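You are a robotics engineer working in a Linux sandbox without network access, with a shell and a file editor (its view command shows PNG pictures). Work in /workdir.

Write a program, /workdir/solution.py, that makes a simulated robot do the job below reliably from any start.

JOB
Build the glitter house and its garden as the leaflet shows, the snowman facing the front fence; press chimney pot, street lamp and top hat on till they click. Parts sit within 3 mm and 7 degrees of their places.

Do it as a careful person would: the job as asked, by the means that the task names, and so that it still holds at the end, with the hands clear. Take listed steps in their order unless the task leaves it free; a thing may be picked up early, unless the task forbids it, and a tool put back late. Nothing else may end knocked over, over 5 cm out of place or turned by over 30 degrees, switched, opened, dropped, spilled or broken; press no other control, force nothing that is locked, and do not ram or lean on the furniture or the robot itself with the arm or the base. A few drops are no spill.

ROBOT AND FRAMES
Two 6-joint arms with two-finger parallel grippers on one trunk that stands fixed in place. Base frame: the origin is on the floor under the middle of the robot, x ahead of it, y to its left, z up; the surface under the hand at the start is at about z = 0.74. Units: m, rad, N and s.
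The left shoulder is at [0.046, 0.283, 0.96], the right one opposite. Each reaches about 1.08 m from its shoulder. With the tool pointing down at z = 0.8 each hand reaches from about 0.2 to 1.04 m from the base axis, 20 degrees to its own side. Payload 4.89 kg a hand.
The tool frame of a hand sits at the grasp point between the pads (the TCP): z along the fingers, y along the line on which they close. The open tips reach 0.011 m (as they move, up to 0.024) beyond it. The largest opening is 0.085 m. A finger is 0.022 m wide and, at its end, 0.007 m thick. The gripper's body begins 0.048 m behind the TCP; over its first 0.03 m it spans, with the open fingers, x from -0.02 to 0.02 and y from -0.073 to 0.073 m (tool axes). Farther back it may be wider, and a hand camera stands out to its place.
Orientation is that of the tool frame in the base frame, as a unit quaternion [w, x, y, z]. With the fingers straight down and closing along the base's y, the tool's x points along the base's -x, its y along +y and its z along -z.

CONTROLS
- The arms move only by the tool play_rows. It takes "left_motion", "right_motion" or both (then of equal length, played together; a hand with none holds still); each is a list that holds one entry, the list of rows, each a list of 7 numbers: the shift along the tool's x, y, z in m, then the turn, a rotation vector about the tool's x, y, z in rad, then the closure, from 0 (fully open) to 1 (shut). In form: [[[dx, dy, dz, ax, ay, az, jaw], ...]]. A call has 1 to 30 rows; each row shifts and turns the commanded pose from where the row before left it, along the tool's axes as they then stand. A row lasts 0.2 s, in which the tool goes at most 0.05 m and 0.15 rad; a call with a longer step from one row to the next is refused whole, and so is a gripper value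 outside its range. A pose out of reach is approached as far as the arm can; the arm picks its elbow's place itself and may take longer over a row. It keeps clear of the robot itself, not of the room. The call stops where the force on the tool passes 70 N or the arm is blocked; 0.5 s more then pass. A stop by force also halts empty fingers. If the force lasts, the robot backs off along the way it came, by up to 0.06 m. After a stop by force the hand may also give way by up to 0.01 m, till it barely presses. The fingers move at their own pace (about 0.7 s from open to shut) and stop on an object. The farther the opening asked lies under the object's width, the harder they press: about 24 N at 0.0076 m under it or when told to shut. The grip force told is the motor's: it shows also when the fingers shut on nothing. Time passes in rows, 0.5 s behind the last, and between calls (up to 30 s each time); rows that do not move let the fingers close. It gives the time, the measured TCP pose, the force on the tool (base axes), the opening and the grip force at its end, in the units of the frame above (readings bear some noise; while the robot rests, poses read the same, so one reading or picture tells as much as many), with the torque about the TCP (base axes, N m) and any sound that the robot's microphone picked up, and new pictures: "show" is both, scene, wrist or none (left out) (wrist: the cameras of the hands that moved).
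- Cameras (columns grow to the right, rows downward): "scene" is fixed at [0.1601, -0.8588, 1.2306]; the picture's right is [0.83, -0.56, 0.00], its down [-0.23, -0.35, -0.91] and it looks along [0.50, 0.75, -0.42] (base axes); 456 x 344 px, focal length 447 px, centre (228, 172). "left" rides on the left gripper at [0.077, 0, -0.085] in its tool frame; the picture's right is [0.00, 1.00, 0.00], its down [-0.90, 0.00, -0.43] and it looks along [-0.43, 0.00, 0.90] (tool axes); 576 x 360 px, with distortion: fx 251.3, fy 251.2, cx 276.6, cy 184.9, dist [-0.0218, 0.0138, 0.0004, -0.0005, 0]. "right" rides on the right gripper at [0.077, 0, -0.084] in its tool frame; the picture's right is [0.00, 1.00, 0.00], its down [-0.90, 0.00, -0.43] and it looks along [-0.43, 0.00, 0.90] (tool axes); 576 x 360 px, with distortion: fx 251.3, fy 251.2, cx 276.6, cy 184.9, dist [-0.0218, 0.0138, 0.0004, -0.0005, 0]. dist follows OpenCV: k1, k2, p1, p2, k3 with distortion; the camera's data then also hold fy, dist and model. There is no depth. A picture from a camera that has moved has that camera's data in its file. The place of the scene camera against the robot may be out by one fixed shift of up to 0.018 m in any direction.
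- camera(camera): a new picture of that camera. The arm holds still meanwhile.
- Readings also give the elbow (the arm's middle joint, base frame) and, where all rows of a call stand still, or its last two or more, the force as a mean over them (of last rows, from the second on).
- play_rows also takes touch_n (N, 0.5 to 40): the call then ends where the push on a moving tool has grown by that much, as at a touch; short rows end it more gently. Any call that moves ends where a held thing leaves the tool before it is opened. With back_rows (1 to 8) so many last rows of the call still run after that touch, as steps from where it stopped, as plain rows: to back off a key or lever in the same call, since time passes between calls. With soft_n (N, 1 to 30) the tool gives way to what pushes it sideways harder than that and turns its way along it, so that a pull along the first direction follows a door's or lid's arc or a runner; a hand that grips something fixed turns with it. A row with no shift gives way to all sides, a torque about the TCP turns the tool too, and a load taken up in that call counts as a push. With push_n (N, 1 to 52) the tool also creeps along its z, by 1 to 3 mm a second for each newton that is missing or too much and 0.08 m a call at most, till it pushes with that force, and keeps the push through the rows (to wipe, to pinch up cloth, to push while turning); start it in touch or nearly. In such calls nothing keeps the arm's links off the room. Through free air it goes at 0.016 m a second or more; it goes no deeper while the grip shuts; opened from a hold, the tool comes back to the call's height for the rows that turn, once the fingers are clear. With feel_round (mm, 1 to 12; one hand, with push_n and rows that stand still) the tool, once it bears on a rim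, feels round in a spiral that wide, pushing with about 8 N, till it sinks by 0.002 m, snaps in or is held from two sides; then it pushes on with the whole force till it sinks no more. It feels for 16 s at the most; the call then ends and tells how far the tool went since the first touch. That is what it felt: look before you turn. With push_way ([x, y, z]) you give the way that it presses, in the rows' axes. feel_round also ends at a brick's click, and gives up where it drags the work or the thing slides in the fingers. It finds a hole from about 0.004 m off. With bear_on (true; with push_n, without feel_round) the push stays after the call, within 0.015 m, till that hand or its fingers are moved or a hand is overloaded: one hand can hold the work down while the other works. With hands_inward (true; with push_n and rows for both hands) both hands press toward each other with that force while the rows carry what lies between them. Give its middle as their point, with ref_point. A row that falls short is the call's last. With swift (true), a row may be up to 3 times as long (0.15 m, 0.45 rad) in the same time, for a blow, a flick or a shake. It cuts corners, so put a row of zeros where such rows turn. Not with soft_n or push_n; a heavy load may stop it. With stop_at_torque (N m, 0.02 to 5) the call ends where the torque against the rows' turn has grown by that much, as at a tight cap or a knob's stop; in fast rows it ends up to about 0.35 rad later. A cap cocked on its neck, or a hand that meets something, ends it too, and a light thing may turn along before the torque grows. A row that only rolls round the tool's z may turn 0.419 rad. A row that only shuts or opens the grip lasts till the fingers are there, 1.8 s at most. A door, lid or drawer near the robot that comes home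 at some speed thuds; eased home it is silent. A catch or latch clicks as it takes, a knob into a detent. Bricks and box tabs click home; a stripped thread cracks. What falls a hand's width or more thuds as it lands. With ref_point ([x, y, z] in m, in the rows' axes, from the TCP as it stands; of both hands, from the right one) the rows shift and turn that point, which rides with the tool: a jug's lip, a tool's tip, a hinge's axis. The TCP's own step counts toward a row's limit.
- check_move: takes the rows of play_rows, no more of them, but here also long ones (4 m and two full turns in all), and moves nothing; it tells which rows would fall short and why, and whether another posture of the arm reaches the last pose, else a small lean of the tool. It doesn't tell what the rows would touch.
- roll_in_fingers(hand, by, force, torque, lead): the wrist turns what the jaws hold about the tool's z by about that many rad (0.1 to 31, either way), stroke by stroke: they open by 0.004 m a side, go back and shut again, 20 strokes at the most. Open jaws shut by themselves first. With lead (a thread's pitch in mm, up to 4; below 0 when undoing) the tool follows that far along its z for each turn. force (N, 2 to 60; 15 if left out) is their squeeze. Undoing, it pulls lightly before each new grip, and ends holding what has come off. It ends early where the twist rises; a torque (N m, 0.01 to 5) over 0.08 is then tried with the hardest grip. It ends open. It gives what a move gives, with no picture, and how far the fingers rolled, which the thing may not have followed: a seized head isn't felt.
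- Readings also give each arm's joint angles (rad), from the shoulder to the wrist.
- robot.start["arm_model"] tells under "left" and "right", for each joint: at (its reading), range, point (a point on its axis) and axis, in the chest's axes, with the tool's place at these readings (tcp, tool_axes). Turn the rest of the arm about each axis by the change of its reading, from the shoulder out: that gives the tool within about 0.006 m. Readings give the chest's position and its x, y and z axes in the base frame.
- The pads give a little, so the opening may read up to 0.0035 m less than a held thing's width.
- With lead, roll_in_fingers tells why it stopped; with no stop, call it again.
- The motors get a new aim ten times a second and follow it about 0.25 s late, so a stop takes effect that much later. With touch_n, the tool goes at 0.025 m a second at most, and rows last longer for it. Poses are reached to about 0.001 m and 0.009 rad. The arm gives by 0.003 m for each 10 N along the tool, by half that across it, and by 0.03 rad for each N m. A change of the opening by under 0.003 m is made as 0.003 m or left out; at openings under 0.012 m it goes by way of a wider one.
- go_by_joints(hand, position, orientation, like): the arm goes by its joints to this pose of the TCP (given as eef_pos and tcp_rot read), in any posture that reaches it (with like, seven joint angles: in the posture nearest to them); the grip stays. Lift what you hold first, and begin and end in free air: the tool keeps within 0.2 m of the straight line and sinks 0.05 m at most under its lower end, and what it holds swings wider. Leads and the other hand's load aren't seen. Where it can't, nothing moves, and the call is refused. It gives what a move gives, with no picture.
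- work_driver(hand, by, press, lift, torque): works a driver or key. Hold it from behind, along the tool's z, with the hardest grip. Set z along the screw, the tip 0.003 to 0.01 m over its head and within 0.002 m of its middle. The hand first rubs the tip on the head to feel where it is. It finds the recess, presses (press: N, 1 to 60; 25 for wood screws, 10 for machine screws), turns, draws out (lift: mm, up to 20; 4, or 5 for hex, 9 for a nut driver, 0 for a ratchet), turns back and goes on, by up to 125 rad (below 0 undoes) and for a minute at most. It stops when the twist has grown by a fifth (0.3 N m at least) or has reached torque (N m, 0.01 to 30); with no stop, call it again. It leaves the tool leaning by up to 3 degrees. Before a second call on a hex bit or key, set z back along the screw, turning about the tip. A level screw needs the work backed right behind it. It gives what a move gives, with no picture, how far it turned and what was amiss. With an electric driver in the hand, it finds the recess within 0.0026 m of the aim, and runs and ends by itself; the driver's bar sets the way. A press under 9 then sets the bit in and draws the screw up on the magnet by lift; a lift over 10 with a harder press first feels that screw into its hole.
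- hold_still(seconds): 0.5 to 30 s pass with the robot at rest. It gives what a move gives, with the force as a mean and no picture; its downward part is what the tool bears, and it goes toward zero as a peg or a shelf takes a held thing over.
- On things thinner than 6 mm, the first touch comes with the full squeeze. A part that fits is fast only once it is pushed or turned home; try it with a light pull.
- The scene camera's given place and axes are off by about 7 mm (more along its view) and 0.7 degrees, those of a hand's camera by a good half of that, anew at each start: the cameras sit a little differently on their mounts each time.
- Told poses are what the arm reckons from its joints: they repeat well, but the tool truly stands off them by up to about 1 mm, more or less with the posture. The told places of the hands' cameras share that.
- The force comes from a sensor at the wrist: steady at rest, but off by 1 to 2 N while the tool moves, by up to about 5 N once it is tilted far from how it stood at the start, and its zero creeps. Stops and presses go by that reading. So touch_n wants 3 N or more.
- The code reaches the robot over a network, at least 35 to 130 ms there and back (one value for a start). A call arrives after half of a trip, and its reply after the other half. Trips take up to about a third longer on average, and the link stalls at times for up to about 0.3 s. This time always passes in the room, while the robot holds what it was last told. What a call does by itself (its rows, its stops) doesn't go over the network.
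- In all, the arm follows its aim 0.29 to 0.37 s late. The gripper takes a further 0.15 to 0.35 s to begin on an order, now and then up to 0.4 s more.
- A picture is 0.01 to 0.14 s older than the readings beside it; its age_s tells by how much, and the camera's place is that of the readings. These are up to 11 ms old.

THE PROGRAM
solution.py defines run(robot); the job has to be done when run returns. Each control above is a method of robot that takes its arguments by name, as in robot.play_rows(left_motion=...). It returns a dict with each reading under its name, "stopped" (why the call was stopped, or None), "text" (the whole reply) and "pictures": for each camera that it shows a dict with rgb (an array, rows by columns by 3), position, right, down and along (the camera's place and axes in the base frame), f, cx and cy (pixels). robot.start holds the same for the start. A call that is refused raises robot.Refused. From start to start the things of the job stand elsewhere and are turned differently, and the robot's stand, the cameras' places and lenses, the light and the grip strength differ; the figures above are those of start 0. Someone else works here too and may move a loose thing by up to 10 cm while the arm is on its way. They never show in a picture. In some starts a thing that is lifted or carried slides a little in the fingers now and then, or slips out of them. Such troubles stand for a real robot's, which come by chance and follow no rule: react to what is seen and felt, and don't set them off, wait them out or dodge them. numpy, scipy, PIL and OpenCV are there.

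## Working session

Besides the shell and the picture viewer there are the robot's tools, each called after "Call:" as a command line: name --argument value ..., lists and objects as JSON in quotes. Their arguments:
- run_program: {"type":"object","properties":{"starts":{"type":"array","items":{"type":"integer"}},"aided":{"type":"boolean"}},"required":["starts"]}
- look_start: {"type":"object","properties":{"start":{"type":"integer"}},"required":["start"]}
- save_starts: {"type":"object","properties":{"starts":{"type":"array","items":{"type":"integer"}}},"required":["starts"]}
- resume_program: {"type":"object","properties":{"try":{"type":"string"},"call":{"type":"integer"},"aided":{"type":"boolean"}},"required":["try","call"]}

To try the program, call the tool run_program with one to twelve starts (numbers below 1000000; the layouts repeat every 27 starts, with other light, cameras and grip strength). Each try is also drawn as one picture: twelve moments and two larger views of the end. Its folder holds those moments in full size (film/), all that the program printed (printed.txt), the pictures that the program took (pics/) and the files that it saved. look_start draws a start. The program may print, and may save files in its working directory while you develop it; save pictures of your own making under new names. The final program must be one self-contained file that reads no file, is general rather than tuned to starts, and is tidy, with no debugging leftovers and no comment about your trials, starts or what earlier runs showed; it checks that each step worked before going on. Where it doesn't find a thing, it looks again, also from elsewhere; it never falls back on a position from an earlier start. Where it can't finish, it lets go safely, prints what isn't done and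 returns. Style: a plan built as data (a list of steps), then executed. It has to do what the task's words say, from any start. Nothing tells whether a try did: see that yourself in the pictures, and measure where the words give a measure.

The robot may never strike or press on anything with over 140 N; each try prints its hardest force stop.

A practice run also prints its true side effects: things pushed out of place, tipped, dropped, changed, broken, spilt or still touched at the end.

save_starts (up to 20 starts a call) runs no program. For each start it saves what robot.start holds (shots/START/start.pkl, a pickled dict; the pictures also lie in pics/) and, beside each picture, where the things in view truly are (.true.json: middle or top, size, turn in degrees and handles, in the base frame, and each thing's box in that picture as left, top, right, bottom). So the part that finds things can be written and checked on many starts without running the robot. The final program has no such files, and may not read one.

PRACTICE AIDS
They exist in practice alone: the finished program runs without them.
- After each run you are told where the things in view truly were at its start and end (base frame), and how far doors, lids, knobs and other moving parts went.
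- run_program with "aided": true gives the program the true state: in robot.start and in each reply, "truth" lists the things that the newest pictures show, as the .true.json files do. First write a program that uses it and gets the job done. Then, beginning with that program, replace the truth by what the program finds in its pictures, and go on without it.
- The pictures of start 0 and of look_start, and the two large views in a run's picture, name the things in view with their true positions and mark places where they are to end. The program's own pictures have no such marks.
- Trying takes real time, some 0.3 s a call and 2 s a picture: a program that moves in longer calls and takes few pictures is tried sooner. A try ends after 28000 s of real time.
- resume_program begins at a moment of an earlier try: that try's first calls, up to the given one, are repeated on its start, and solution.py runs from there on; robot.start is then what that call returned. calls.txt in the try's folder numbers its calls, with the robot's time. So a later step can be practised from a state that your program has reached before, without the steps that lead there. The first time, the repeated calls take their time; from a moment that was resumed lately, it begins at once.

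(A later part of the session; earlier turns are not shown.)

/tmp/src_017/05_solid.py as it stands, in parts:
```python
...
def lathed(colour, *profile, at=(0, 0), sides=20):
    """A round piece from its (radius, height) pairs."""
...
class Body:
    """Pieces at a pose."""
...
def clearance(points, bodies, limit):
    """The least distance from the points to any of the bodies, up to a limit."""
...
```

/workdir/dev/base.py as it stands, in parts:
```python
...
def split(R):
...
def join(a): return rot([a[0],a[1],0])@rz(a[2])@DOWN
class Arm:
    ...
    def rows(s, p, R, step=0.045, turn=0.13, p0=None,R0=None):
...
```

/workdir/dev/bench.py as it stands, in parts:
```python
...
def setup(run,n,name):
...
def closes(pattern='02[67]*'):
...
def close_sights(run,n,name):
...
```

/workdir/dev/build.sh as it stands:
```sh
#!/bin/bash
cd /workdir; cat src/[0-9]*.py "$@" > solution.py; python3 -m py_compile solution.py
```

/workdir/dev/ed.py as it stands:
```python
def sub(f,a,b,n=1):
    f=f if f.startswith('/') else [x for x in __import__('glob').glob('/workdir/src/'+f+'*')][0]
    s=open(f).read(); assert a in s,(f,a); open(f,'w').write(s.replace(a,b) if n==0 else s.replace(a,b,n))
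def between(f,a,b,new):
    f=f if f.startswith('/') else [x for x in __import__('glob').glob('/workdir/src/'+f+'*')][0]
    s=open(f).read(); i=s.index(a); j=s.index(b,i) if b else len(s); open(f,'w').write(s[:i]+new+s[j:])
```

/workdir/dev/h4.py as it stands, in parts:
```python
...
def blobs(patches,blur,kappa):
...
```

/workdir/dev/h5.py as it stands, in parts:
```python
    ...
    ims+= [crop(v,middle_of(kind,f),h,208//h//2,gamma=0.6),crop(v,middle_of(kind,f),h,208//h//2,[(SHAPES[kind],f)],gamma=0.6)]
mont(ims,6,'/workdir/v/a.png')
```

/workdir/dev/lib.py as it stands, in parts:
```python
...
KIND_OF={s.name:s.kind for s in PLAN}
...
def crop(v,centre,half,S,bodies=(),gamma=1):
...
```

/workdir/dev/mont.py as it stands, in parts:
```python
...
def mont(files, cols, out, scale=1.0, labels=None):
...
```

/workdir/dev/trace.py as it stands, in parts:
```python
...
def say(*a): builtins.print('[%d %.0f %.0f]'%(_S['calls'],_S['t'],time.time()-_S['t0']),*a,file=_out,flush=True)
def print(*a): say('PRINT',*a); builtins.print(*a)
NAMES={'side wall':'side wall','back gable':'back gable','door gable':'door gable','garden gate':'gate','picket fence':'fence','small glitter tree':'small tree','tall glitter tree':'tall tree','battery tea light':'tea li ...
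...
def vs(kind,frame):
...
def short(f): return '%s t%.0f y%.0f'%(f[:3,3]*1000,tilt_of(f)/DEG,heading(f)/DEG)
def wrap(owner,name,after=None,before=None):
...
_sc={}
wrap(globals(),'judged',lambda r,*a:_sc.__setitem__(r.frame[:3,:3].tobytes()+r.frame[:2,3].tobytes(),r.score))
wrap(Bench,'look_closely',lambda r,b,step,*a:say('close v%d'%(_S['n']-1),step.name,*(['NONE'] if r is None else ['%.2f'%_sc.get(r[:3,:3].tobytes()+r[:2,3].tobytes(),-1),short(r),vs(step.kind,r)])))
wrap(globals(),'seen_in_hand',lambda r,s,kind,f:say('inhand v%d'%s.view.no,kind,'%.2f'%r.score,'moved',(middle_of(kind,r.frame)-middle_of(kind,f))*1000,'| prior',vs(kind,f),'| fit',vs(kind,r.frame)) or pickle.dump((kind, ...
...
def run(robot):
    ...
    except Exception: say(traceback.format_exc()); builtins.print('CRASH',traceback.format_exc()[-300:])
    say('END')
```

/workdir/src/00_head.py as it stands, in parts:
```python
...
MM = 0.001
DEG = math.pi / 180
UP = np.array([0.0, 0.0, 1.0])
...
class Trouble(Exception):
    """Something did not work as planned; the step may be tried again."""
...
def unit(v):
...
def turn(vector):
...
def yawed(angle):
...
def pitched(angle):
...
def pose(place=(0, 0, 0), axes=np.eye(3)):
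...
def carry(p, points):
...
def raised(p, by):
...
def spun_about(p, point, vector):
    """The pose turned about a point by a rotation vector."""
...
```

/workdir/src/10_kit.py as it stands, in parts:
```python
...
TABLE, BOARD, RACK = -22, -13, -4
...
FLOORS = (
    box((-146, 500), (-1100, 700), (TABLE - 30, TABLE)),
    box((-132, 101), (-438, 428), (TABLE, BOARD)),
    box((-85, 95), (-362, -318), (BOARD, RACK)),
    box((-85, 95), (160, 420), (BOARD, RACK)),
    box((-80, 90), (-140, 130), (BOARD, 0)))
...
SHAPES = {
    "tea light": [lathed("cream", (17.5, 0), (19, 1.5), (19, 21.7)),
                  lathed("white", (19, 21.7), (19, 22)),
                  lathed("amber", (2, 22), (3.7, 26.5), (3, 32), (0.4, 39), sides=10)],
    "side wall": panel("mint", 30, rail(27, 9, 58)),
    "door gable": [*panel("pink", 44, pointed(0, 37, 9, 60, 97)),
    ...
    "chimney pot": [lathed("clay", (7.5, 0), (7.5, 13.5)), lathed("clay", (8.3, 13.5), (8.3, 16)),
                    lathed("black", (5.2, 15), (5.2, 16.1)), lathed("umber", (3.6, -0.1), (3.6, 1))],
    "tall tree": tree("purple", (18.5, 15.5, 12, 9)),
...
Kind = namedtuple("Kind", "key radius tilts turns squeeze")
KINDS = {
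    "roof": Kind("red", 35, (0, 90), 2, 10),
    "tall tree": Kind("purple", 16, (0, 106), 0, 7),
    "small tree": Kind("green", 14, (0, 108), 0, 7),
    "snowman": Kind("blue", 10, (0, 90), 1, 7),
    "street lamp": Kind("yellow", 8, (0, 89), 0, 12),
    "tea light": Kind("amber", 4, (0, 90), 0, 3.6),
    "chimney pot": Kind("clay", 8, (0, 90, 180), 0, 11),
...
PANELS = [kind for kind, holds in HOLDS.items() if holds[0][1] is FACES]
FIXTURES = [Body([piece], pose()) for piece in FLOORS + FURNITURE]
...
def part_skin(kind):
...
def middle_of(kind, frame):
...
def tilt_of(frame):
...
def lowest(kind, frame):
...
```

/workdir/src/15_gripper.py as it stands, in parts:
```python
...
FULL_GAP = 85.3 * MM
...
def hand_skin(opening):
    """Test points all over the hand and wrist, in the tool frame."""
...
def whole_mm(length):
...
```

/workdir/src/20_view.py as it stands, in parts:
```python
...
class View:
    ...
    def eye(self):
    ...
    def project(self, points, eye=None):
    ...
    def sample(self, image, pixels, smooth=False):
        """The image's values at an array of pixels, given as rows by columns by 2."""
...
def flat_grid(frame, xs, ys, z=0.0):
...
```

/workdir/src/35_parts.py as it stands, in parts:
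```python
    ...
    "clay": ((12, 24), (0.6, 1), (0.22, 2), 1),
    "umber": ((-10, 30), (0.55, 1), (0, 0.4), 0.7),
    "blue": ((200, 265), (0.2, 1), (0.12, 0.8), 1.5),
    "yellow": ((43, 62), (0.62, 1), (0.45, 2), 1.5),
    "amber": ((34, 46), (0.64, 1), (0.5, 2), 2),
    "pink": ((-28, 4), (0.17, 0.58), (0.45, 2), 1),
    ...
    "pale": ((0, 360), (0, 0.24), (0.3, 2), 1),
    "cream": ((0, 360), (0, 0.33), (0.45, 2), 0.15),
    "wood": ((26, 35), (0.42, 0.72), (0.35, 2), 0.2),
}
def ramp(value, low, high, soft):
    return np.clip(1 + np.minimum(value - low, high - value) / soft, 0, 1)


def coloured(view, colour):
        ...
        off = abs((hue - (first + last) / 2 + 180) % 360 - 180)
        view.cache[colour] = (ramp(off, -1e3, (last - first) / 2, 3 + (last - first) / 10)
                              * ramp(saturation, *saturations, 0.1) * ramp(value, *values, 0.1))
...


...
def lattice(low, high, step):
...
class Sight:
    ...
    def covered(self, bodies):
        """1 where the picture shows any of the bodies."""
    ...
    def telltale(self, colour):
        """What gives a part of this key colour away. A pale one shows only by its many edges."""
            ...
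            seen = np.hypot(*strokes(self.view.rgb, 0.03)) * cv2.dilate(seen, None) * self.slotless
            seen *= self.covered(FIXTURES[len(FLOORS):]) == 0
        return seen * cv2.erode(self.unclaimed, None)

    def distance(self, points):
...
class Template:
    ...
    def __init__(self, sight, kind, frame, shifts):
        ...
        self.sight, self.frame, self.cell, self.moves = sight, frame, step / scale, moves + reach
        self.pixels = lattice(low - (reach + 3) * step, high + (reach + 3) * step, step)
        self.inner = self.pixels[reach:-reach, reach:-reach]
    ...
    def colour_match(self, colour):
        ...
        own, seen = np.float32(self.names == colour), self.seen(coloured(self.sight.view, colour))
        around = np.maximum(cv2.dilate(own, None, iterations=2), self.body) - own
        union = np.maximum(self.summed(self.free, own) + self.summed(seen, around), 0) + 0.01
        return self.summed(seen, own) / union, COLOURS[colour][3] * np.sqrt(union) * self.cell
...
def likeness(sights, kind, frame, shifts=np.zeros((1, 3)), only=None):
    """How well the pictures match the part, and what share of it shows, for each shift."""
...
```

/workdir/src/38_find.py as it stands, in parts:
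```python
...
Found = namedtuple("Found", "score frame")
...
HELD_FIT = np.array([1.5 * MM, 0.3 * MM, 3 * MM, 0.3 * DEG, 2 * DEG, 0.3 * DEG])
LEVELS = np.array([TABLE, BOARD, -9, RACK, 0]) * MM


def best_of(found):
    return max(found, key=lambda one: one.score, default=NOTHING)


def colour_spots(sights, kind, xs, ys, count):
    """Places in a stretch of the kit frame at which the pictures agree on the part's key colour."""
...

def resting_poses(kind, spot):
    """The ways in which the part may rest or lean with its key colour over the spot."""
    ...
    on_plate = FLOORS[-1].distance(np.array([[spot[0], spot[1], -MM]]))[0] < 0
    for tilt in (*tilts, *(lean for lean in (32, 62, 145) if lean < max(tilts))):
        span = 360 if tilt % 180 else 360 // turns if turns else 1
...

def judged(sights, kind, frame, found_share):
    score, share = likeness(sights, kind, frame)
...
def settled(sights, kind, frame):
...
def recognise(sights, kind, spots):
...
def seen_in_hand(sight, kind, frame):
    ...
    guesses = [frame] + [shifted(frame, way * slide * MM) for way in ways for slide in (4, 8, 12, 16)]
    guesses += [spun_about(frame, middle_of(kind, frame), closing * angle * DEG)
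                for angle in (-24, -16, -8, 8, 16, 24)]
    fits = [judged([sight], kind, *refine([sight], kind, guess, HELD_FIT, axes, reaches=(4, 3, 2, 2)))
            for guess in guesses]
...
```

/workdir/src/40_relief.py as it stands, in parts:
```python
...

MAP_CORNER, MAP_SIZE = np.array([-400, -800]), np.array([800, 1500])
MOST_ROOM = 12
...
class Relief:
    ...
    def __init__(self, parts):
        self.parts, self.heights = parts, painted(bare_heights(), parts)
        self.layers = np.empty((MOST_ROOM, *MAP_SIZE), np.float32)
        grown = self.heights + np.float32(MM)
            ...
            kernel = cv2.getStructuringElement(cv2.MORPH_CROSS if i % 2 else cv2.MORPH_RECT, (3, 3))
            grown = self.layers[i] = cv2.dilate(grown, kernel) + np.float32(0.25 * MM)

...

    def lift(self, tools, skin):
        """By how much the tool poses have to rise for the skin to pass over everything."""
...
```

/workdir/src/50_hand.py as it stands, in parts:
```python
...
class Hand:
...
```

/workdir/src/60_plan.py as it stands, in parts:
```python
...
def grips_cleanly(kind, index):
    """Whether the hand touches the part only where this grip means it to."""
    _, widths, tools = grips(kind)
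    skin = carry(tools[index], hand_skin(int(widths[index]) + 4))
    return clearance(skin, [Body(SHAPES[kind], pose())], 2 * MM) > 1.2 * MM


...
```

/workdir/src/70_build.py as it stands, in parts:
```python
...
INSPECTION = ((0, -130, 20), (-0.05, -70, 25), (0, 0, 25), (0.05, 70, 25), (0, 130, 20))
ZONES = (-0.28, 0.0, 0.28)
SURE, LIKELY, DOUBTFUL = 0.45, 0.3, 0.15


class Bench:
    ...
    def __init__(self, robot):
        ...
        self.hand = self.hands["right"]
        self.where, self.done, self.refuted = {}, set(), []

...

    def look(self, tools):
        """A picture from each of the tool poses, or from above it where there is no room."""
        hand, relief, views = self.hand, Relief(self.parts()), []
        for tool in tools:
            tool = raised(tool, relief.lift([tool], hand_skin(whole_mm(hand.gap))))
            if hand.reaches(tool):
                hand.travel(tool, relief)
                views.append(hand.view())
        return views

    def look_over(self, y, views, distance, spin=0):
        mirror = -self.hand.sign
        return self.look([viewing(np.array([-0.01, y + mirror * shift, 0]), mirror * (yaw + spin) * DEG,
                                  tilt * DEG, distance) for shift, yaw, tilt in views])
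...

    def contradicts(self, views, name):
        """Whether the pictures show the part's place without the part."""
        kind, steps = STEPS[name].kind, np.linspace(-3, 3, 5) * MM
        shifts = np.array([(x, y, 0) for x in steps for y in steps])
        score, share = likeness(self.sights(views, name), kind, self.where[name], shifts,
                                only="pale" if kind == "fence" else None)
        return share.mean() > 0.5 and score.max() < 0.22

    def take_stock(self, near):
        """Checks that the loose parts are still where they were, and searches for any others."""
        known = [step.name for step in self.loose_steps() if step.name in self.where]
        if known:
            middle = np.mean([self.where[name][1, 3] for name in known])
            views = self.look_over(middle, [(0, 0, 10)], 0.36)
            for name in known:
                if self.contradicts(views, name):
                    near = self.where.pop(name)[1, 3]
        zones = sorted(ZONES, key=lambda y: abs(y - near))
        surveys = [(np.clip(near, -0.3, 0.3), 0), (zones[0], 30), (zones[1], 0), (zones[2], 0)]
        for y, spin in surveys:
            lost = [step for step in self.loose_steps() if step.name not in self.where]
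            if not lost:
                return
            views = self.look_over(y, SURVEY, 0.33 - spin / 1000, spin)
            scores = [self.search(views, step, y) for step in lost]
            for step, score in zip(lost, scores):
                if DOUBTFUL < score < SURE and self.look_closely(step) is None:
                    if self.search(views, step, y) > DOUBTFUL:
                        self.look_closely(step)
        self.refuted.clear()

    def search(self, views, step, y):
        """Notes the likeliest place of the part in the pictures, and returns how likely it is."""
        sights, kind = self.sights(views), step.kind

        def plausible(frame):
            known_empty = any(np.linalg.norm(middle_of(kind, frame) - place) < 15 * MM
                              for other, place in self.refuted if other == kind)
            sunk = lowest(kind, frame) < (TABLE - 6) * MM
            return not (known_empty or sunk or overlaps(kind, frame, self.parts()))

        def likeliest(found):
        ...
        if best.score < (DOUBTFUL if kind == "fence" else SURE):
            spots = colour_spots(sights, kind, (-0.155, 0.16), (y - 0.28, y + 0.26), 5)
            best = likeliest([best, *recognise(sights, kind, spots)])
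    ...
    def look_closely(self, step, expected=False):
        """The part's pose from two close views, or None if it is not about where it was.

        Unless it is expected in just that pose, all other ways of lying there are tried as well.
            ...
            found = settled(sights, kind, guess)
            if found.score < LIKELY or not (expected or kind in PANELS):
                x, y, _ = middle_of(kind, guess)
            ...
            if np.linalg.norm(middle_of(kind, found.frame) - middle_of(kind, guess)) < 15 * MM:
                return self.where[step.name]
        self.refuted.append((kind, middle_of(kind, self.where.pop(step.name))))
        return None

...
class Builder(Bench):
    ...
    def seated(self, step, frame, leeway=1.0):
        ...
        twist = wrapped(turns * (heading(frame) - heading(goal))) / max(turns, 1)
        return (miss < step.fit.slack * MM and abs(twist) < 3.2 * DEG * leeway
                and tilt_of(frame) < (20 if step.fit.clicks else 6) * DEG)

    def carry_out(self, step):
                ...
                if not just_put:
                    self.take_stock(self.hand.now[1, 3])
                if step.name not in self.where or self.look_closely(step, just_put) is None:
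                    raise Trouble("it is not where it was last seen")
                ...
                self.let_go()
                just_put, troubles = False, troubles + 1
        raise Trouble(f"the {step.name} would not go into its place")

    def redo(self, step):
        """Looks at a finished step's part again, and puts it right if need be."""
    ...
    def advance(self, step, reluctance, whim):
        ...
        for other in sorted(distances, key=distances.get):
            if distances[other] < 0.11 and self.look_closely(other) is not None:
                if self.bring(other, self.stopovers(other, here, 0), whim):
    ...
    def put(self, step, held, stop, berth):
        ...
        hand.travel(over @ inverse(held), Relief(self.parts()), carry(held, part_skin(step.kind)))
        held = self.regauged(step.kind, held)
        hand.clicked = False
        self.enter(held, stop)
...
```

View /workdir/shots/5/pics/000_scene.png

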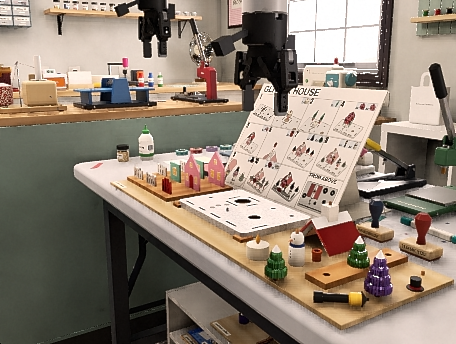

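```bash
cd /workdir/dev && sed -n '/STEP street lamp/,/STEP snowman/p' ../runs/027_start19/log.txt | cut -c1-170 | head -30; grep -h -A4 "STEP street lamp" ../runs/02[67]*/log.txt | grep -E "move " | cut -c1-150 | awk '{print $5,$7,$9,$11,$13,$15}' | tr '\n' ';'
```

```text
[427 959 1302] == STEP street lamp
[434 976 1318] close v109 street lamp 0.54 [  93.1 -430.7   -5. ] t86 y128 -
[436 976 1321] move 1.4 take 0.3 lean 36 open 30 leave 0.6 lean 50 open 28 to [-28. -14.   0.] t0 y0
[445 997 1338] PRINT street lamp: the fingers closed to 16 mm
[453 1016 1355] close v113 street lamp 0.55 [  93.2 -430.    -5. ] t86 y134 -
[455 1016 1357] move 1.5 take 0.3 lean 36 open 30 leave 0.6 lean 50 open 28 to [-28. -14.   0.] t0 y0
[462 1034 1374] PRINT street lamp: the fingers closed to 16 mm
[470 1053 1391] close v117 street lamp 0.54 [  93.5 -430.6   -5. ] t86 y135 -
[472 1053 1393] move 1.6 take 0.3 lean 36 open 30 leave 0.6 lean 50 open 28 to [-28. -14.   0.] t0 y0
[479 1071 1407] PRINT street lamp: the fingers closed to 16 mm
[487 1090 1423] close v121 street lamp 0.52 [  94.3 -429.9   -5. ] t86 y114 -
[489 1090 1424] move 1.7 take 0.3 lean 36 open 30 leave 0.6 lean 50 open 28 to [-28. -14.   0.] t0 y0
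[496 1108 1440] PRINT street lamp: the fingers closed to 16 mm
[504 1127 1457] close v125 street lamp 0.52 [  94.7 -429.6   -5. ] t86 y126 -
[506 1127 1458] move 1.6 take 0.3 lean 36 open 30 leave 0.6 lean 50 open 28 to [-28. -14.   0.] t0 y0
[514 1146 1480]   touch [  0.1  -1.4 -11.3] [ 2.1 -3.8  0.4]
[516 1150 1489] picked gap 11.7 f 29
[519 1156 1499] inhand v128 street lamp 0.31 moved [-0.2  0.1  1.1] | prior - | fit -
[521 1162 1508]   heard snap
[522 1164 1512]   touch [-0.7 -0.3 -0.7] [ 3.1  2.8 -1.7]
[529 1180 1527] close v129 street lamp 0.55 [-28.3 -13.    0. ] t0 y4 -
[529 1180 1527] == STEP snowman
4.9 4.3 15 22 0.1 1;1.2 0.4 37 24 0.6 50;0.4 0.2 6 30 0.1 11;1.5 0.4 38 30 0.6 50;1.6 0.5 50 30 0.6 50;1.5 0.5 28 20 0.7 60;1.7 0.3 23 30 0.9 60;1.5 0.5 27 20 0.7 60;1.4 0.2 23 30 0.7 60;1.1 0.2 27 30 0.7 60;1.2 0.3 24 30 0.2 31;1.2 0.3 29 30 0.7 60;1.2 0.4 21 28 0.1 21;1.4 0.3 36 30 0.6 50;1.1 0.2 27 30 0.7 60;3.1 1.5 48 24 0.5 40;1.4 0.2 25 30 0.7 60;
```

```bash
cd /workdir/dev && cat > /tmp/e.py <<'E'
from ed import *
sub('40_','MAP_CORNER, MAP_SIZE = np.array([-400, -800]), np.array([800, 1500])','MAP_CORNER, MAP_SIZE = np.array([-240, -640]), np.array([560, 1240])')
sub('40_','(MOST_ROOM, *MAP_SIZE), np.float32)','(MOST_ROOM, *MAP_SIZE), np.float16)')
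sub('40_','grown = self.layers[i] = cv2.dilate(grown, kernel) + np.float32(0.25 * MM)','self.layers[i] = grown = cv2.dilate(grown, kernel) + np.float32(0.25 * MM)')
sub('10_','''    "tea light": [lathed("cream", (17.5, 0), (19, 1.5), (19, 21.7)),
                  lathed("white", (19, 21.7), (19, 22)),
''','''    "tea light": [lathed("cream", (17.5, 0), (19, 1.5), (19, 21.7)),
                  lathed("ivory", (19, 21.7), (19, 22)), lathed("ivory", (17.5, -0.1), (17.5, 1)),
''')
sub('10_','Kind("amber", 4, (0, 90), 0, 3.6)','Kind("ivory", 18, (0, 90, 139), 0, 3.6)')
sub('10_','lathed("black", (5.2, 15), (5.2, 16.1))','lathed("black", (4.7, 15), (4.7, 16.1))')
sub('35_','"umber": ((-10, 30), (0.55, 1), (0, 0.4), 0.7)','"umber": ((-10, 11), (0.75, 1), (0, 0.4), 0.7)')
sub('35_','"yellow": ((43, 62)','"yellow": ((40, 60)')
sub('35_','"amber": ((34, 46)','"amber": ((33, 44)')
sub('35_','''    "cream": ((0, 360), (0, 0.33), (0.45, 2), 0.15),
''','''    "ivory": ((28, 58), (0.055, 0.2), (0.6, 2), 0.7),
    "cream": ((25, 58), (0.055, 0.33), (0.45, 2), 0.15),
''')
sub('35_','''    return np.clip(1 + np.minimum(value - low, high - value) / soft, 0, 1)''','''    """1 from low to high, and falling to 0 outside: within soft, and well before the value does."""
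    return np.clip(1 + np.minimum((value - low) / min(soft, low / 2 + 1e-6), (high - value) / soft), 0, 1)''')
sub('35_','ramp(off, -1e3, (last','ramp(off, 0, (last')
sub('35_','lattice(low - (reach + 3) * step, high + (reach + 3) * step, step)','lattice(low - (reach + 5) * step, high + (reach + 5) * step, step)')
sub('35_','''        around = np.maximum(cv2.dilate(own, None, iterations=2), self.body) - own
''','''        around = np.maximum(cv2.dilate(own, None, iterations=5 if colour == "black" else 2), self.body) - own
''')
between('38_','def colour_spots','def resting_poses','''def blobs(image, blur):
    """How much the image peaks at each pixel, at this blur. Lines and edges count for little."""
    soft = cv2.GaussianBlur(image, (0, 0), blur)
    xx, yy, xy = (cv2.Sobel(soft, -1, *way, scale=blur ** 2 / 4) for way in ((2, 0), (0, 2), (1, 1)))
    return np.maximum(-(xx + yy) / 2 - 0.7 * np.hypot((xx - yy) / 2, xy), 0)


def colour_spots(sights, kind, xs, ys, count):
    """Places in a stretch of the kit frame at which the pictures agree on the part's key colour."""
    key, radius = KINDS[kind].key, KINDS[kind].radius * MM
    cell = max(3 * MM, radius / 4)
    heights = np.arange(TABLE * MM + min(radius / 2, 6 * MM), 0.055, 2 * cell)
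    places = np.stack([flat_grid(pose(), np.arange(*xs, cell), np.arange(*ys, cell), z)
                       for z in heights])
    flat = places.reshape(-1, places.shape[2], 3)
    votes, seen = np.zeros((2, *flat.shape[:2]))
    for sight in sights:
        view = sight.view
        blur = 0.7 * radius * view.focal[0] / np.linalg.norm(flat.mean((0, 1)) - sight.eye[:3, 3])
        pixels = view.project(flat, sight.eye)
        free = sight.free(pixels, sight.distance(flat) + 4 * MM)
        free &= view.sample(sight.unclaimed, pixels) > 0.5
        votes += free * view.sample(np.sqrt(blobs(sight.telltale(key), blur)), pixels)
        seen += free
    votes = (votes / np.maximum(seen + 0.5, 2.5)).reshape(places.shape[:3])
    spots, least = [], max(0.05, 0.45 * votes.max())
    while len(spots) < count and votes.max() > least:
        spots.append(places[np.unravel_index(votes.argmax(), votes.shape)])
        votes[np.linalg.norm(places[..., :2] - spots[-1][:2], axis=-1) < 8 * MM + 1.5 * radius] = 0
    return spots


''')
between('38_','    for tilt in (*tilts, *(lean','def judged','''    attitudes = [pitched(tilt * DEG) for tilt in (*tilts, *(t for t in LEANS if t < max(tilts)))]
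    attitudes += [turn([rock * DEG, 0, 0]) for rock in ROCKS if kind in PANELS]
    for attitude in attitudes:
        span = 360 if abs(attitude[2, 2]) < 0.999 else 360 // turns if turns else 1
        for yaw in range(0, span, 12 if kind == "fence" else 20):
            axes = yawed(yaw * DEG) @ attitude
            frame = pose(spot - axes @ centre, axes)
            yield raised(frame, (0 if on_plate else BOARD * MM) - lowest(kind, frame))


''')
sub('38_','''LEVELS = np.array([TABLE, BOARD, -9, RACK, 0]) * MM
''','''LEVELS = np.array([TABLE, BOARD, -9, RACK, 0]) * MM

# Degrees by which a part may lean on something, and by which a flat one may be rocked in its plane.
LEANS, ROCKS = (32, 62, 145), (18, 40, 90)
''')
sub('38_','''    guesses += [spun_about(frame, middle_of(kind, frame), closing * angle * DEG)
                for angle in (-24, -16, -8, 8, 16, 24)]
''','''    guesses += [spun_about(frame, middle_of(kind, frame), closing * angle * DEG)
                for angle in (-16, -8, 8, 16)]
''')
sub('60_','''    _, widths, tools = grips(kind)
    skin = carry(tools[index], hand_skin(int(widths[index]) + 4))
    return clearance(skin, [Body(SHAPES[kind], pose())], 2 * MM) > 1.2 * MM''','''    _, widths, tools = grips(kind)
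    skin = carry(tools[index], hand_skin(int(widths[index]) + 4))
    plays = (-2, 2) if kind == "street lamp" and abs(tools[index][2, 1]) < 0.5 else (0,)
    return clearance(skin, [Body(SHAPES[kind], pose(UP * play * MM)) for play in plays], 2 * MM) > 1.2 * MM''')
between('70_','    def look(self, tools)','    def look_over','''    def look(self, tools):
        """A picture from each of the tool poses that can be reached, or from above it where
        there is no room."""
        hand, relief, views = self.hand, Relief(self.parts()), []
        for tool in tools:
            tool = raised(tool, relief.lift([tool], hand_skin(whole_mm(hand.gap))))
            with contextlib.suppress(Trouble):
                if hand.reaches(tool):
                    hand.travel(tool, relief)
                    views.append(hand.view())
        return views

''')
between('70_','    def contradicts','    def search','''    def contradicts(self, views, name):
        """Whether the pictures show the part's place without the part. Edge on, a flat part
        shows too little to tell."""
        kind, frame, steps = STEPS[name].kind, self.where[name], np.linspace(-3, 3, 5) * MM
        if kind in PANELS:
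            views = [view for view in views if abs(unit((view.eye - frame)[:3, 3]) @ frame[:3, 0]) > 0.2]
        shifts = np.array([(x, y, 0) for x in steps for y in steps])
        score, share = likeness(self.sights(views, name), kind, frame, shifts,
                                only="pale" if kind == "fence" else None)
        return share.mean() > 0.5 and score.max() < 0.22

    def take_stock(self, near):
        """Checks that the loose parts are still where they were, and searches for any others."""
        known = [step.name for step in self.loose_steps() if step.name in self.where]
        if known:
            middle = np.mean([self.where[name][1, 3] for name in known])
            views = self.look_over(middle, [(0, 0, 10)], 0.36)
            for name in known:
                if self.contradicts(views, name):
                    near = self.where.pop(name)[1, 3]
        zones, aside = sorted(ZONES, key=lambda y: abs(y - near)), next(self.asides)
        surveys = [(np.clip(near, -0.3, 0.3), 0), (zones[0], 30), (zones[1], 0), (zones[2], 0)]
        for y, spin in surveys:
            lost = [step for step in self.loose_steps()
                    if step.name not in self.where and step.name not in self.mislaid]
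            if not lost:
                break
            views = self.look_over(y, SURVEY, 0.33 - spin / 1000, spin + aside * bool(self.refuted))
            scores = [self.search(views, step, y) for step in lost]
            for step, score in zip(lost, scores):
                if DOUBTFUL < score < SURE and self.look_closely(step) is None:
                    if self.search(views, step, y) > DOUBTFUL:
                        self.look_closely(step)
        self.mislaid |= {step.name for step in self.loose_steps()} - self.where.keys()
        self.refuted.clear()

    def refute(self, step):
        """Forgets the part's place, and leaves that place out of the next search."""
        self.refuted.append((step.kind, middle_of(step.kind, self.where.pop(step.name))))

''')
sub('70_','''zones, aside = sorted(ZONES, key=lambda y: abs(y - near)), next(self.asides)''','''zones = sorted(ZONES, key=lambda y: abs(y - near))''')
sub('70_','spin + aside * bool(self.refuted))','spin + aside)')
sub('70_','def take_stock(self, near):','def take_stock(self, near, aside=0):')
sub('70_','''"""Checks that the loose parts are still where they were, and searches for any others."""''','''"""Checks that the loose parts are still where they were, and searches for any others,
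        starting near a y and with the views turned aside by some degrees. A part that is found
        nowhere counts as mislaid till its turn comes."""''')
sub('70_','self.where, self.done, self.refuted = {}, set(), []','self.where, self.done, self.mislaid, self.refuted = {}, set(), set(), []')
sub('70_','''        self.refuted.append((kind, middle_of(kind, self.where.pop(step.name))))
        return None''','''        return self.refute(step)''')
sub('70_','if found.score < LIKELY or not (expected or kind in PANELS):','if found.score < SURE or not (expected or kind in PANELS):')
sub('70_','''                    self.take_stock(self.hand.now[1, 3])
''','''                    self.mislaid.discard(step.name)
                    self.take_stock(self.hand.now[1, 3], ASIDES[troubles // 2 % len(ASIDES)])
''')
sub('70_','''                just_put, troubles = False, troubles + 1
''','''                just_put, troubles = False, troubles + 1
                if troubles % 3 == 0 and step.name in self.where:
                    self.refute(step)
''')
sub('70_','ZONES = (-0.28, 0.0, 0.28)\n','ZONES = (-0.28, 0.0, 0.28)\nASIDES = (0, -45, -20, 15)\n')
sub('70_','''        return (miss < step.fit.slack * MM and abs(twist) < 3.2 * DEG * leeway
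                and tilt_of(frame) < (20 if step.fit.clicks else 6) * DEG)''','''        tilt = 20 if step.fit.clicks else 4 * leeway if step.kind in PANELS else 6
        return miss < step.fit.slack * MM and abs(twist) < 3.2 * DEG * leeway and tilt_of(frame) < tilt * DEG''')
sub('70_','''        held = self.regauged(step.kind, held)
''','''        if step.kind not in PANELS:
            held = self.regauged(step.kind, held)
''')
E
./py /tmp/e.py && cat > h10.py <<'E'
from bench import *
import collections
def run_search(sights,kind,y,where):
    parts=[Body(SHAPES[KIND_OF[k]],f) for k,f in where.items()]
    spots=colour_spots(sights,kind,(-0.155,0.16),(y-0.28,y+0.26),5)
    return spots,[f for f in recognise(sights,kind,spots) if not overlaps(kind,f.frame,parts) and lowest(kind,f.frame)>(TABLE-6)*MM]
if __name__=='__main__':
  for run,n,name in (('027_start7',6,'top hat'),('027_start10',6,'top hat'),('027_start6',121,'top hat'),('027_start6',134,'top hat'),('027_start10',115,'top hat'),('027_start14',29,'tea light'),('027_start14',6,'tea light'),('027_start13',6,'tea light'),('027_start13',6,'chimney pot'),('027_start13',6,'street lamp')):
    sights,where,y=setup(run,n,name); t=time.time(); spots,fs=run_search(sights,KIND_OF[name],y,where)
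    print(run,n,name,len(spots),'%.0fs'%(time.time()-t),' | '.join('%.2f %s'%(f.score,short(f.frame)) for f in fs[:4]))
E
./py h10.py
```

```text
027_start7 6 top hat 5 2s 0.43 [ -71.7 -392.   -13.1] t0 y2 | 0.35 [ -70.5 -390.3   -5.6] t141 y59 | 0.35 [ -73.3 -391.2  -16. ] t26 y-58 | 0.33 [ -69.7 -390.7   -5.2] t140 y42
027_start10 6 top hat 5 3s 0.45 [  24.4 -392.3  -13.5] t0 y2 | 0.43 [  23.8 -391.5  -17.3] t25 y-59 | 0.42 [  23.2 -391.8  -18.3] t28 y-20 | 0.33 [ 135.8 -167.2   -3.6] t146 y-100
027_start6 121 top hat 5 2s 0.44 [  22.9 -462.5  -12.4] t103 y-46 | 0.29 [ 133.  -169.4   -5.5] t143 y-99 | 0.28 [-132.1  -68.6   13.4] t145 y-60 | 0.27 [ 132.2 -171.2   -1.1] t105 y-138
027_start6 134 top hat 5 3s 0.38 [ 52.  -15.2   9.1] t145 y-80 | 0.35 [ 50.5 -11.6   8.3] t143 y161 | 0.33 [ 55.2 -12.4   7. ] t180 y180
027_start10 115 top hat 5 3s 0.45 [  23.6 -390.   -15.3] t21 y-79 | 0.45 [  21.9 -390.1  -14.6] t23 y-39 | 0.41 [  24.  -391.5  -13.3] t0 y2 | 0.36 [  29.  -394.   -15.5] t28 y180
027_start14 29 tea light 5 6s 0.51 [ -18.5 -167.2   16.5] t139 y94 | 0.38 [131.9 -79.8  16.6] t139 y-158 | 0.35 [131.4 -79.1   7.6] t139 y179 | 0.33 [129.8  15.3   7.7] t139 y-160
027_start14 6 tea light 5 5s 0.56 [ -42.8 -186.1  -13.3] t0 y0 | 0.56 [ -42.8 -186.1  -13.3] t0 y-59 | 0.37 [131.5 -80.7  16.7] t139 y-161 | 0.36 [131.8 -80.2  16.7] t139 y178
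027_start13 6 tea light 5 5s 0.37 [130.9 -44.6   5.9] t137 y-138 | 0.37 [124.8 -39.6   1.5] t128 y-180 | 0.36 [ 124.2 -144.     1.5] t129 y-161 | 0.35 [ 129.  -144.7   16.7] t139 y179
027_start13 6 chimney pot 2 2s 0.48 [-109.  -352.1    3.3] t180 y179 | 0.46 [-109.5 -352.   -13. ] t0 y0 | 0.38 [-106.3 -344.4   -4.7] t90 y154 | 0.36 [-101.3 -350.6   -4.8] t90 y103
027_start13 6 street lamp 2 2s 0.58 [  75.  -429.2   -4.4] t98 y-161 | 0.24 [ 178.6 -388.7  -13.7] t89 y-150 | 0.22 [ 182.2 -409.6  -13.5] t89 y171
```

```bash
cd /workdir/dev && cat > /tmp/e.py <<'E'
from ed import *
sub('35_','''            seen *= self.covered(FIXTURES[len(FLOORS):]) == 0
''','''        if colour in ("pale", "ivory"):
            seen = seen * (self.covered(FIXTURES[len(FLOORS):]) == 0)
''')
E
./py /tmp/e.py; cat > h11.py <<'E'
from h10 import *
ims=[]
for run,n,name in (('027_start14',29,'tea light'),('027_start13',6,'tea light')):
    sights,where,y=setup(run,n,name); spots,fs=run_search(sights,KIND_OF[name],y,where)
    print(np.round(np.array(spots)*1000).tolist(),' | '.join('%.2f %s'%(f.score,short(f.frame)) for f in fs[:4]),[ (carry(sights[0].view.other['base'],t['centre'])*1000,t['tilt']) for t in sights[0].view.other['truth'] if 'tea' in t['name']])
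    f=fs[0].frame
    ims+=[crop(s.view,middle_of(name,f),40,3,[(SHAPES[name],f)]) for s in sights]
    for s in sights: s.view.rgb=np.repeat(s.telltale('ivory')[...,None],3,2)
    ims+=[crop(s.view,middle_of(name,f),120,1) for s in sights]
mont(ims,8,'/workdir/v/a.png',0.7)
E
./py h11.py
```

```text
[[-24.0, -175.0, 11.0], [-155.0, -220.0, 11.0], [-155.0, -180.0, -7.0]] 0.51 [ -18.5 -167.2   16.5] t139 y94 | 0.34 [ -22.8 -182.3   -1.1] t44 y82 | 0.31 [ -19.9 -176.6    7.7] t139 y42 | 0.25 [ -16.5 -173.2    7.7] t139 y-159 [(array([ -21.546, -180.6  ,    1.767]), 135)]
[[-114.0, -210.0, 2.0], [102.0, -295.0, -7.0], [-155.0, -43.0, -16.0], [43.0, -403.0, -7.0], [-142.0, -561.0, 38.0]] 0.48 [-105.6 -207.1  -13.4] t0 y0 | 0.33 [-167.7  -36.2   16.8] t139 y-60 | 0.33 [-166.5  -36.1   25.7] t139 y-39 | 0.31 [-119.2 -203.4  -11.3] t28 y-19 [(array([-104.251, -206.767,    6.93 ]), 0)]
```

View /workdir/v/a.png

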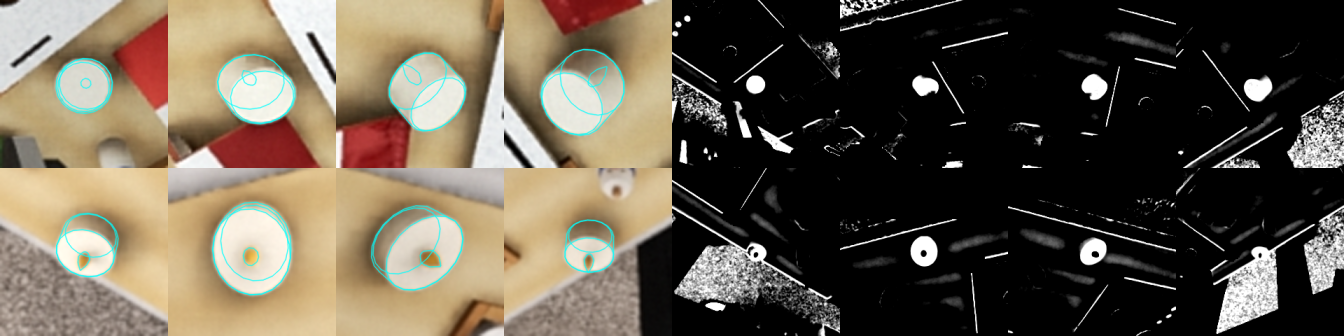

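```bash
cd /workdir/dev && cat > /tmp/e.py <<'E'
from ed import *
sub('70_','''        sights, kind = self.sights(views), step.kind

        def plausible(frame):
            known_empty = any(np.linalg.norm(middle_of(kind, frame) - place) < 15 * MM
                              for other, place in self.refuted if other == kind)
            sunk = lowest(kind, frame) < (TABLE - 6) * MM
            return not (known_empty or sunk or overlaps(kind, frame, self.parts()))
''','''        sights, kind, relief = self.sights(views), step.kind, Relief(self.parts())

        def plausible(frame):
            known_empty = any(np.linalg.norm(middle_of(kind, frame) - place) < 15 * MM
                              for other, place in self.refuted if other == kind)
            return relief.bears(kind, frame) and not (known_empty or overlaps(kind, frame, relief.parts))
''')
sub('40_','''    def lift(self, tools, skin):''','''    def bears(self, kind, frame):
        """Whether the part could be resting there: over the table, on or against something."""
        return (self.depth(middle_of(kind, frame)) > -0.2 and lowest(kind, frame) > (TABLE - 6) * MM
                and self.depth(carry(frame, part_skin(kind)), 2).max() > -5 * MM)

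    def lift(self, tools, skin):''')
sub('70_','(-0.155, 0.16), (y','(-0.148, 0.16), (y')
E
./py /tmp/e.py; cat > h12.py <<'E'
from bench import *
import collections
C=pickle.load(open('/tmp/closes.pkl','rb')); R=collections.defaultdict(list)
for run,n,name,f,sc in C:
    kind=KIND_OF[name]
    if kind not in sys.argv[1].split(','): continue
    ss=close_sights(run,n,name); r=settled(ss,kind,f); v=ss[0].view; c=middle_of(kind,r.frame)
    ts=[c-carry(v.other['base'],t['centre']) for t in v.other['truth'] if NAMES.get(t['name'])==kind]
    R[kind].append((sc,r.score,np.linalg.norm(c-middle_of(kind,f))*1000,*(ts[0][:2]*1000 if ts else (np.nan,)*2)))
    if r.score<0.42: print(run,n,name,sc,'%.2f'%r.score,short(r.frame))
for k in R: a=np.array(R[k]); print('%-12s'%k,len(a),'old',np.percentile(a[:,0],[0,10,50]),'new',np.percentile(a[:,1],[0,10,50]).round(2),'moved',np.percentile(a[:,2],[50,100]).round(1),'err',np.nanstd(a[:,3:],0).round(1))
E
./py h12.py "tea light,chimney pot,street lamp,top hat"
```

```text
026_start4 14 top hat 0.31 0.32 [ 111.  -327.9  -19.8] t7 y-0
026_start4 119 top hat 0.4 0.37 [ 111.8 -327.3   -7.1] t175 y-179
027_start0 33 top hat 0.35 0.29 [-184.   132.9    4.7] t142 y22
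027_start10 183 top hat 0.5 0.41 [ 42.1 -14.1   8.3] t143 y-100
027_start17 16 top hat 0.41 0.32 [ 138.8 -168.4   -3.5] t150 y-100
tea light    48 old [0.41  0.46  0.605] new [0.48 0.53 0.63] moved [0.6 1.2] err [0.6 0.5]
chimney pot  46 old [0.41 0.48 0.54] new [0.46 0.58 0.64] moved [0.2 2.2] err [0.7 0.7]
street lamp  42 old [0.52  0.541 0.585] new [0.54 0.58 0.65] moved [0.9 2.6] err [nan nan]
top hat      37 old [0.31  0.406 0.74 ] new [0.29 0.39 0.72] moved [0.5 3. ] err [nan nan]
numpy/lib/_nanfunctions_impl.py:2015: RuntimeWarning: Degrees of freedom <= 0 for slice.
  var = nanvar(a, axis=axis, dtype=dtype, out=out, ddof=ddof,
```

```bash
cd /workdir/dev && cat > /tmp/e.py <<'E'
from ed import *
between('70_','    def take_stock','    def refute','''    def lost_steps(self):
        return [step for step in self.loose_steps() if step.name not in self.where.keys() | self.mislaid]

    def take_stock(self, near, aside=0):
        """Checks that the loose parts are still where they were, and searches for any others,
        first near a y and with the views turned aside by some degrees. A weak match is taken only
        if no better one turns up. A part that is found nowhere is mislaid till its turn comes."""
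        known = [step.name for step in self.loose_steps() if step.name in self.where]
        if known:
            middle = np.mean([self.where[name][1, 3] for name in known])
            views = self.look_over(middle, [(0, 0, 10)], 0.36)
            for name in known:
                if self.contradicts(views, name):
                    near = self.where.pop(name)[1, 3]
        zones, weak = sorted(ZONES, key=lambda y: abs(y - near)), []
        for y, spin in (np.clip(near, -0.3, 0.3), 0), (zones[0], 30), (zones[1], 0), (zones[2], 0):
            if self.lost_steps():
                weak += self.survey(y, self.look_over(y, SURVEY, 0.33 - spin / 1000, spin + aside))
        for kind, found in sorted(weak, key=lambda match: -match[1].score):
            for step in [step for step in self.lost_steps() if step.kind == kind][:1]:
                self.where[step.name] = found.frame
        self.mislaid |= {step.name for step in self.lost_steps()}
        self.refuted.clear()

    def survey(self, y, views):
        """Searches the pictures for the lost parts, and has a close look where in doubt.
        Yields the matches that stay weak."""
        for _ in range(2):
            scores = [(step, self.search(views, step, y)) for step in self.lost_steps()]
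            doubtful = [step for step, score in scores if DOUBTFUL < score < SURE]
            for step in doubtful:
                if 0 < (score := self.look_closely(step)) < SURE:
                    yield step.kind, Found(score, self.where[step.name])
                    self.refute(step)
            if not doubtful:
                return

''')
sub('70_','''"""The part's pose from two close views, or None if it is not about where it was.
''','''"""Notes the part's pose from two close views. Returns how well they match it, or 0 if it
        is not about where it was.
''')
sub('70_','''                return self.where[step.name]
        return self.refute(step)''','''                return found.score
        self.refute(step)
        return 0''')
sub('70_','or self.look_closely(step, just_put) is None:','or not self.look_closely(step, just_put):')
sub('70_','and self.look_closely(other) is not None:','and self.look_closely(other):')
sub('/workdir/dev/trace.py',"""*(['NONE'] if r is None else ['%.2f'%_sc.get(r[:3,:3].tobytes()+r[:2,3].tobytes(),-1),short(r),vs(step.kind,r)])))""","""*(['NONE'] if not r else ['%.2f'%r,short(b.where[step.name]),vs(step.kind,b.where[step.name])])))""")
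sub('/workdir/dev/trace.py',"""wrap(globals(),'judged',lambda r,*a:_sc.__setitem__(r.frame[:3,:3].tobytes()+r.frame[:2,3].tobytes(),r.score))\n""","")
sub('/workdir/dev/trace.py',"""    say('END')""","""    import resource; say('END',resource.getrusage(0).ru_maxrss//1024,'MB')""")
E
./py /tmp/e.py
cat > slip.py <<'E'

# experiment: every part slips out of the fingers once, at a random moment; failed steps are skipped
_rng=np.random.default_rng()
_D=dict(rows=None,had=set())
SHARE=0.6
def _after_pick_arm(b,step,m,rel):
    _D['rows']=None
    if step.name not in _D['had'] and step.name==_D.get('cur'):
        _D['had'].add(step.name)
        if _rng.random()<SHARE: _D['rows']=int(_rng.integers(5,36)); _D['name']=step.name
wrap(Builder,'pick',None,_after_pick_arm)
wrap(Builder,'enter',None,lambda *a:_D.update(rows=None))
_play=Hand.play
def _slipping(h,poses,**o):
    if _D['rows'] is None or not h.holding: return _play(h,poses,**o)
    if len(poses)<=_D['rows'] or o:
        _D['rows']=max(0,_D['rows']-len(poses)); return _play(h,poses,**o)
    n=_D['rows']; _D['rows']=None; poses=(poses+[poses[-1]]*4)[:n+4]
    if n>20: _play(h,poses[:n-10]); poses=poses[n-10:]; n=10
    m=h.motion(poses); rows=m[h.side+'_motion'][0]
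    for r in rows[max(0,n-2):]: r[6]=float(np.clip(1-(h.gap+0.004)/FULL_GAP,0,1))
    rep=h.robot.play_rows(**m); h.read(rep); h.aim=h.now if rep['stopped'] else poses[-1]
    h.read(h.robot.play_rows(**h.motion([h.aim]*4))); h.read(h.robot.play_rows(**h.motion([h.aim]*3)))
    say('SLIP',_D['name'],short(poses[min(n,len(poses)-1)]),'still held' if h.pinches() else '')
    h.check_hold(); raise Trouble('slid')
Hand.play=_slipping
_co0=Builder.carry_out
def _co1(b,step):
    top=_D.get('cur') is None
    if not top: return _co0(b,step)
    _D['cur']=step.name
    try:
        if step.on and step.on not in b.done or step.name=='roof' and len(b.done)<5: say('SKIPPED',step.name)
        else: _co0(b,step)
    except Trouble as e: say('FAILED',step.name,e); builtins.print('FAILED',step.name)
    _D['cur']=None
Builder.carry_out=_co1
_dist=Builder.disturbed
Builder.disturbed=lambda b:_dist(b) if len(b.done)==len(PLAN) else []
_print=print
def print(*a): say('PRINT',*a); (':' in a[0] and 'Not done' not in a[0]) or builtins.print(*a)
E
./build.sh dev/trace.py dev/slip.py && ./py smoke.py | head; rm -rf ../runs/01[4-9]_* ../runs/02[0-4]_*; df -h /workdir | tail -1
```

```text
undefined set()
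unused ['_sc', '_print']
/dev/vda        252G  5.4G   76G   7% /
```

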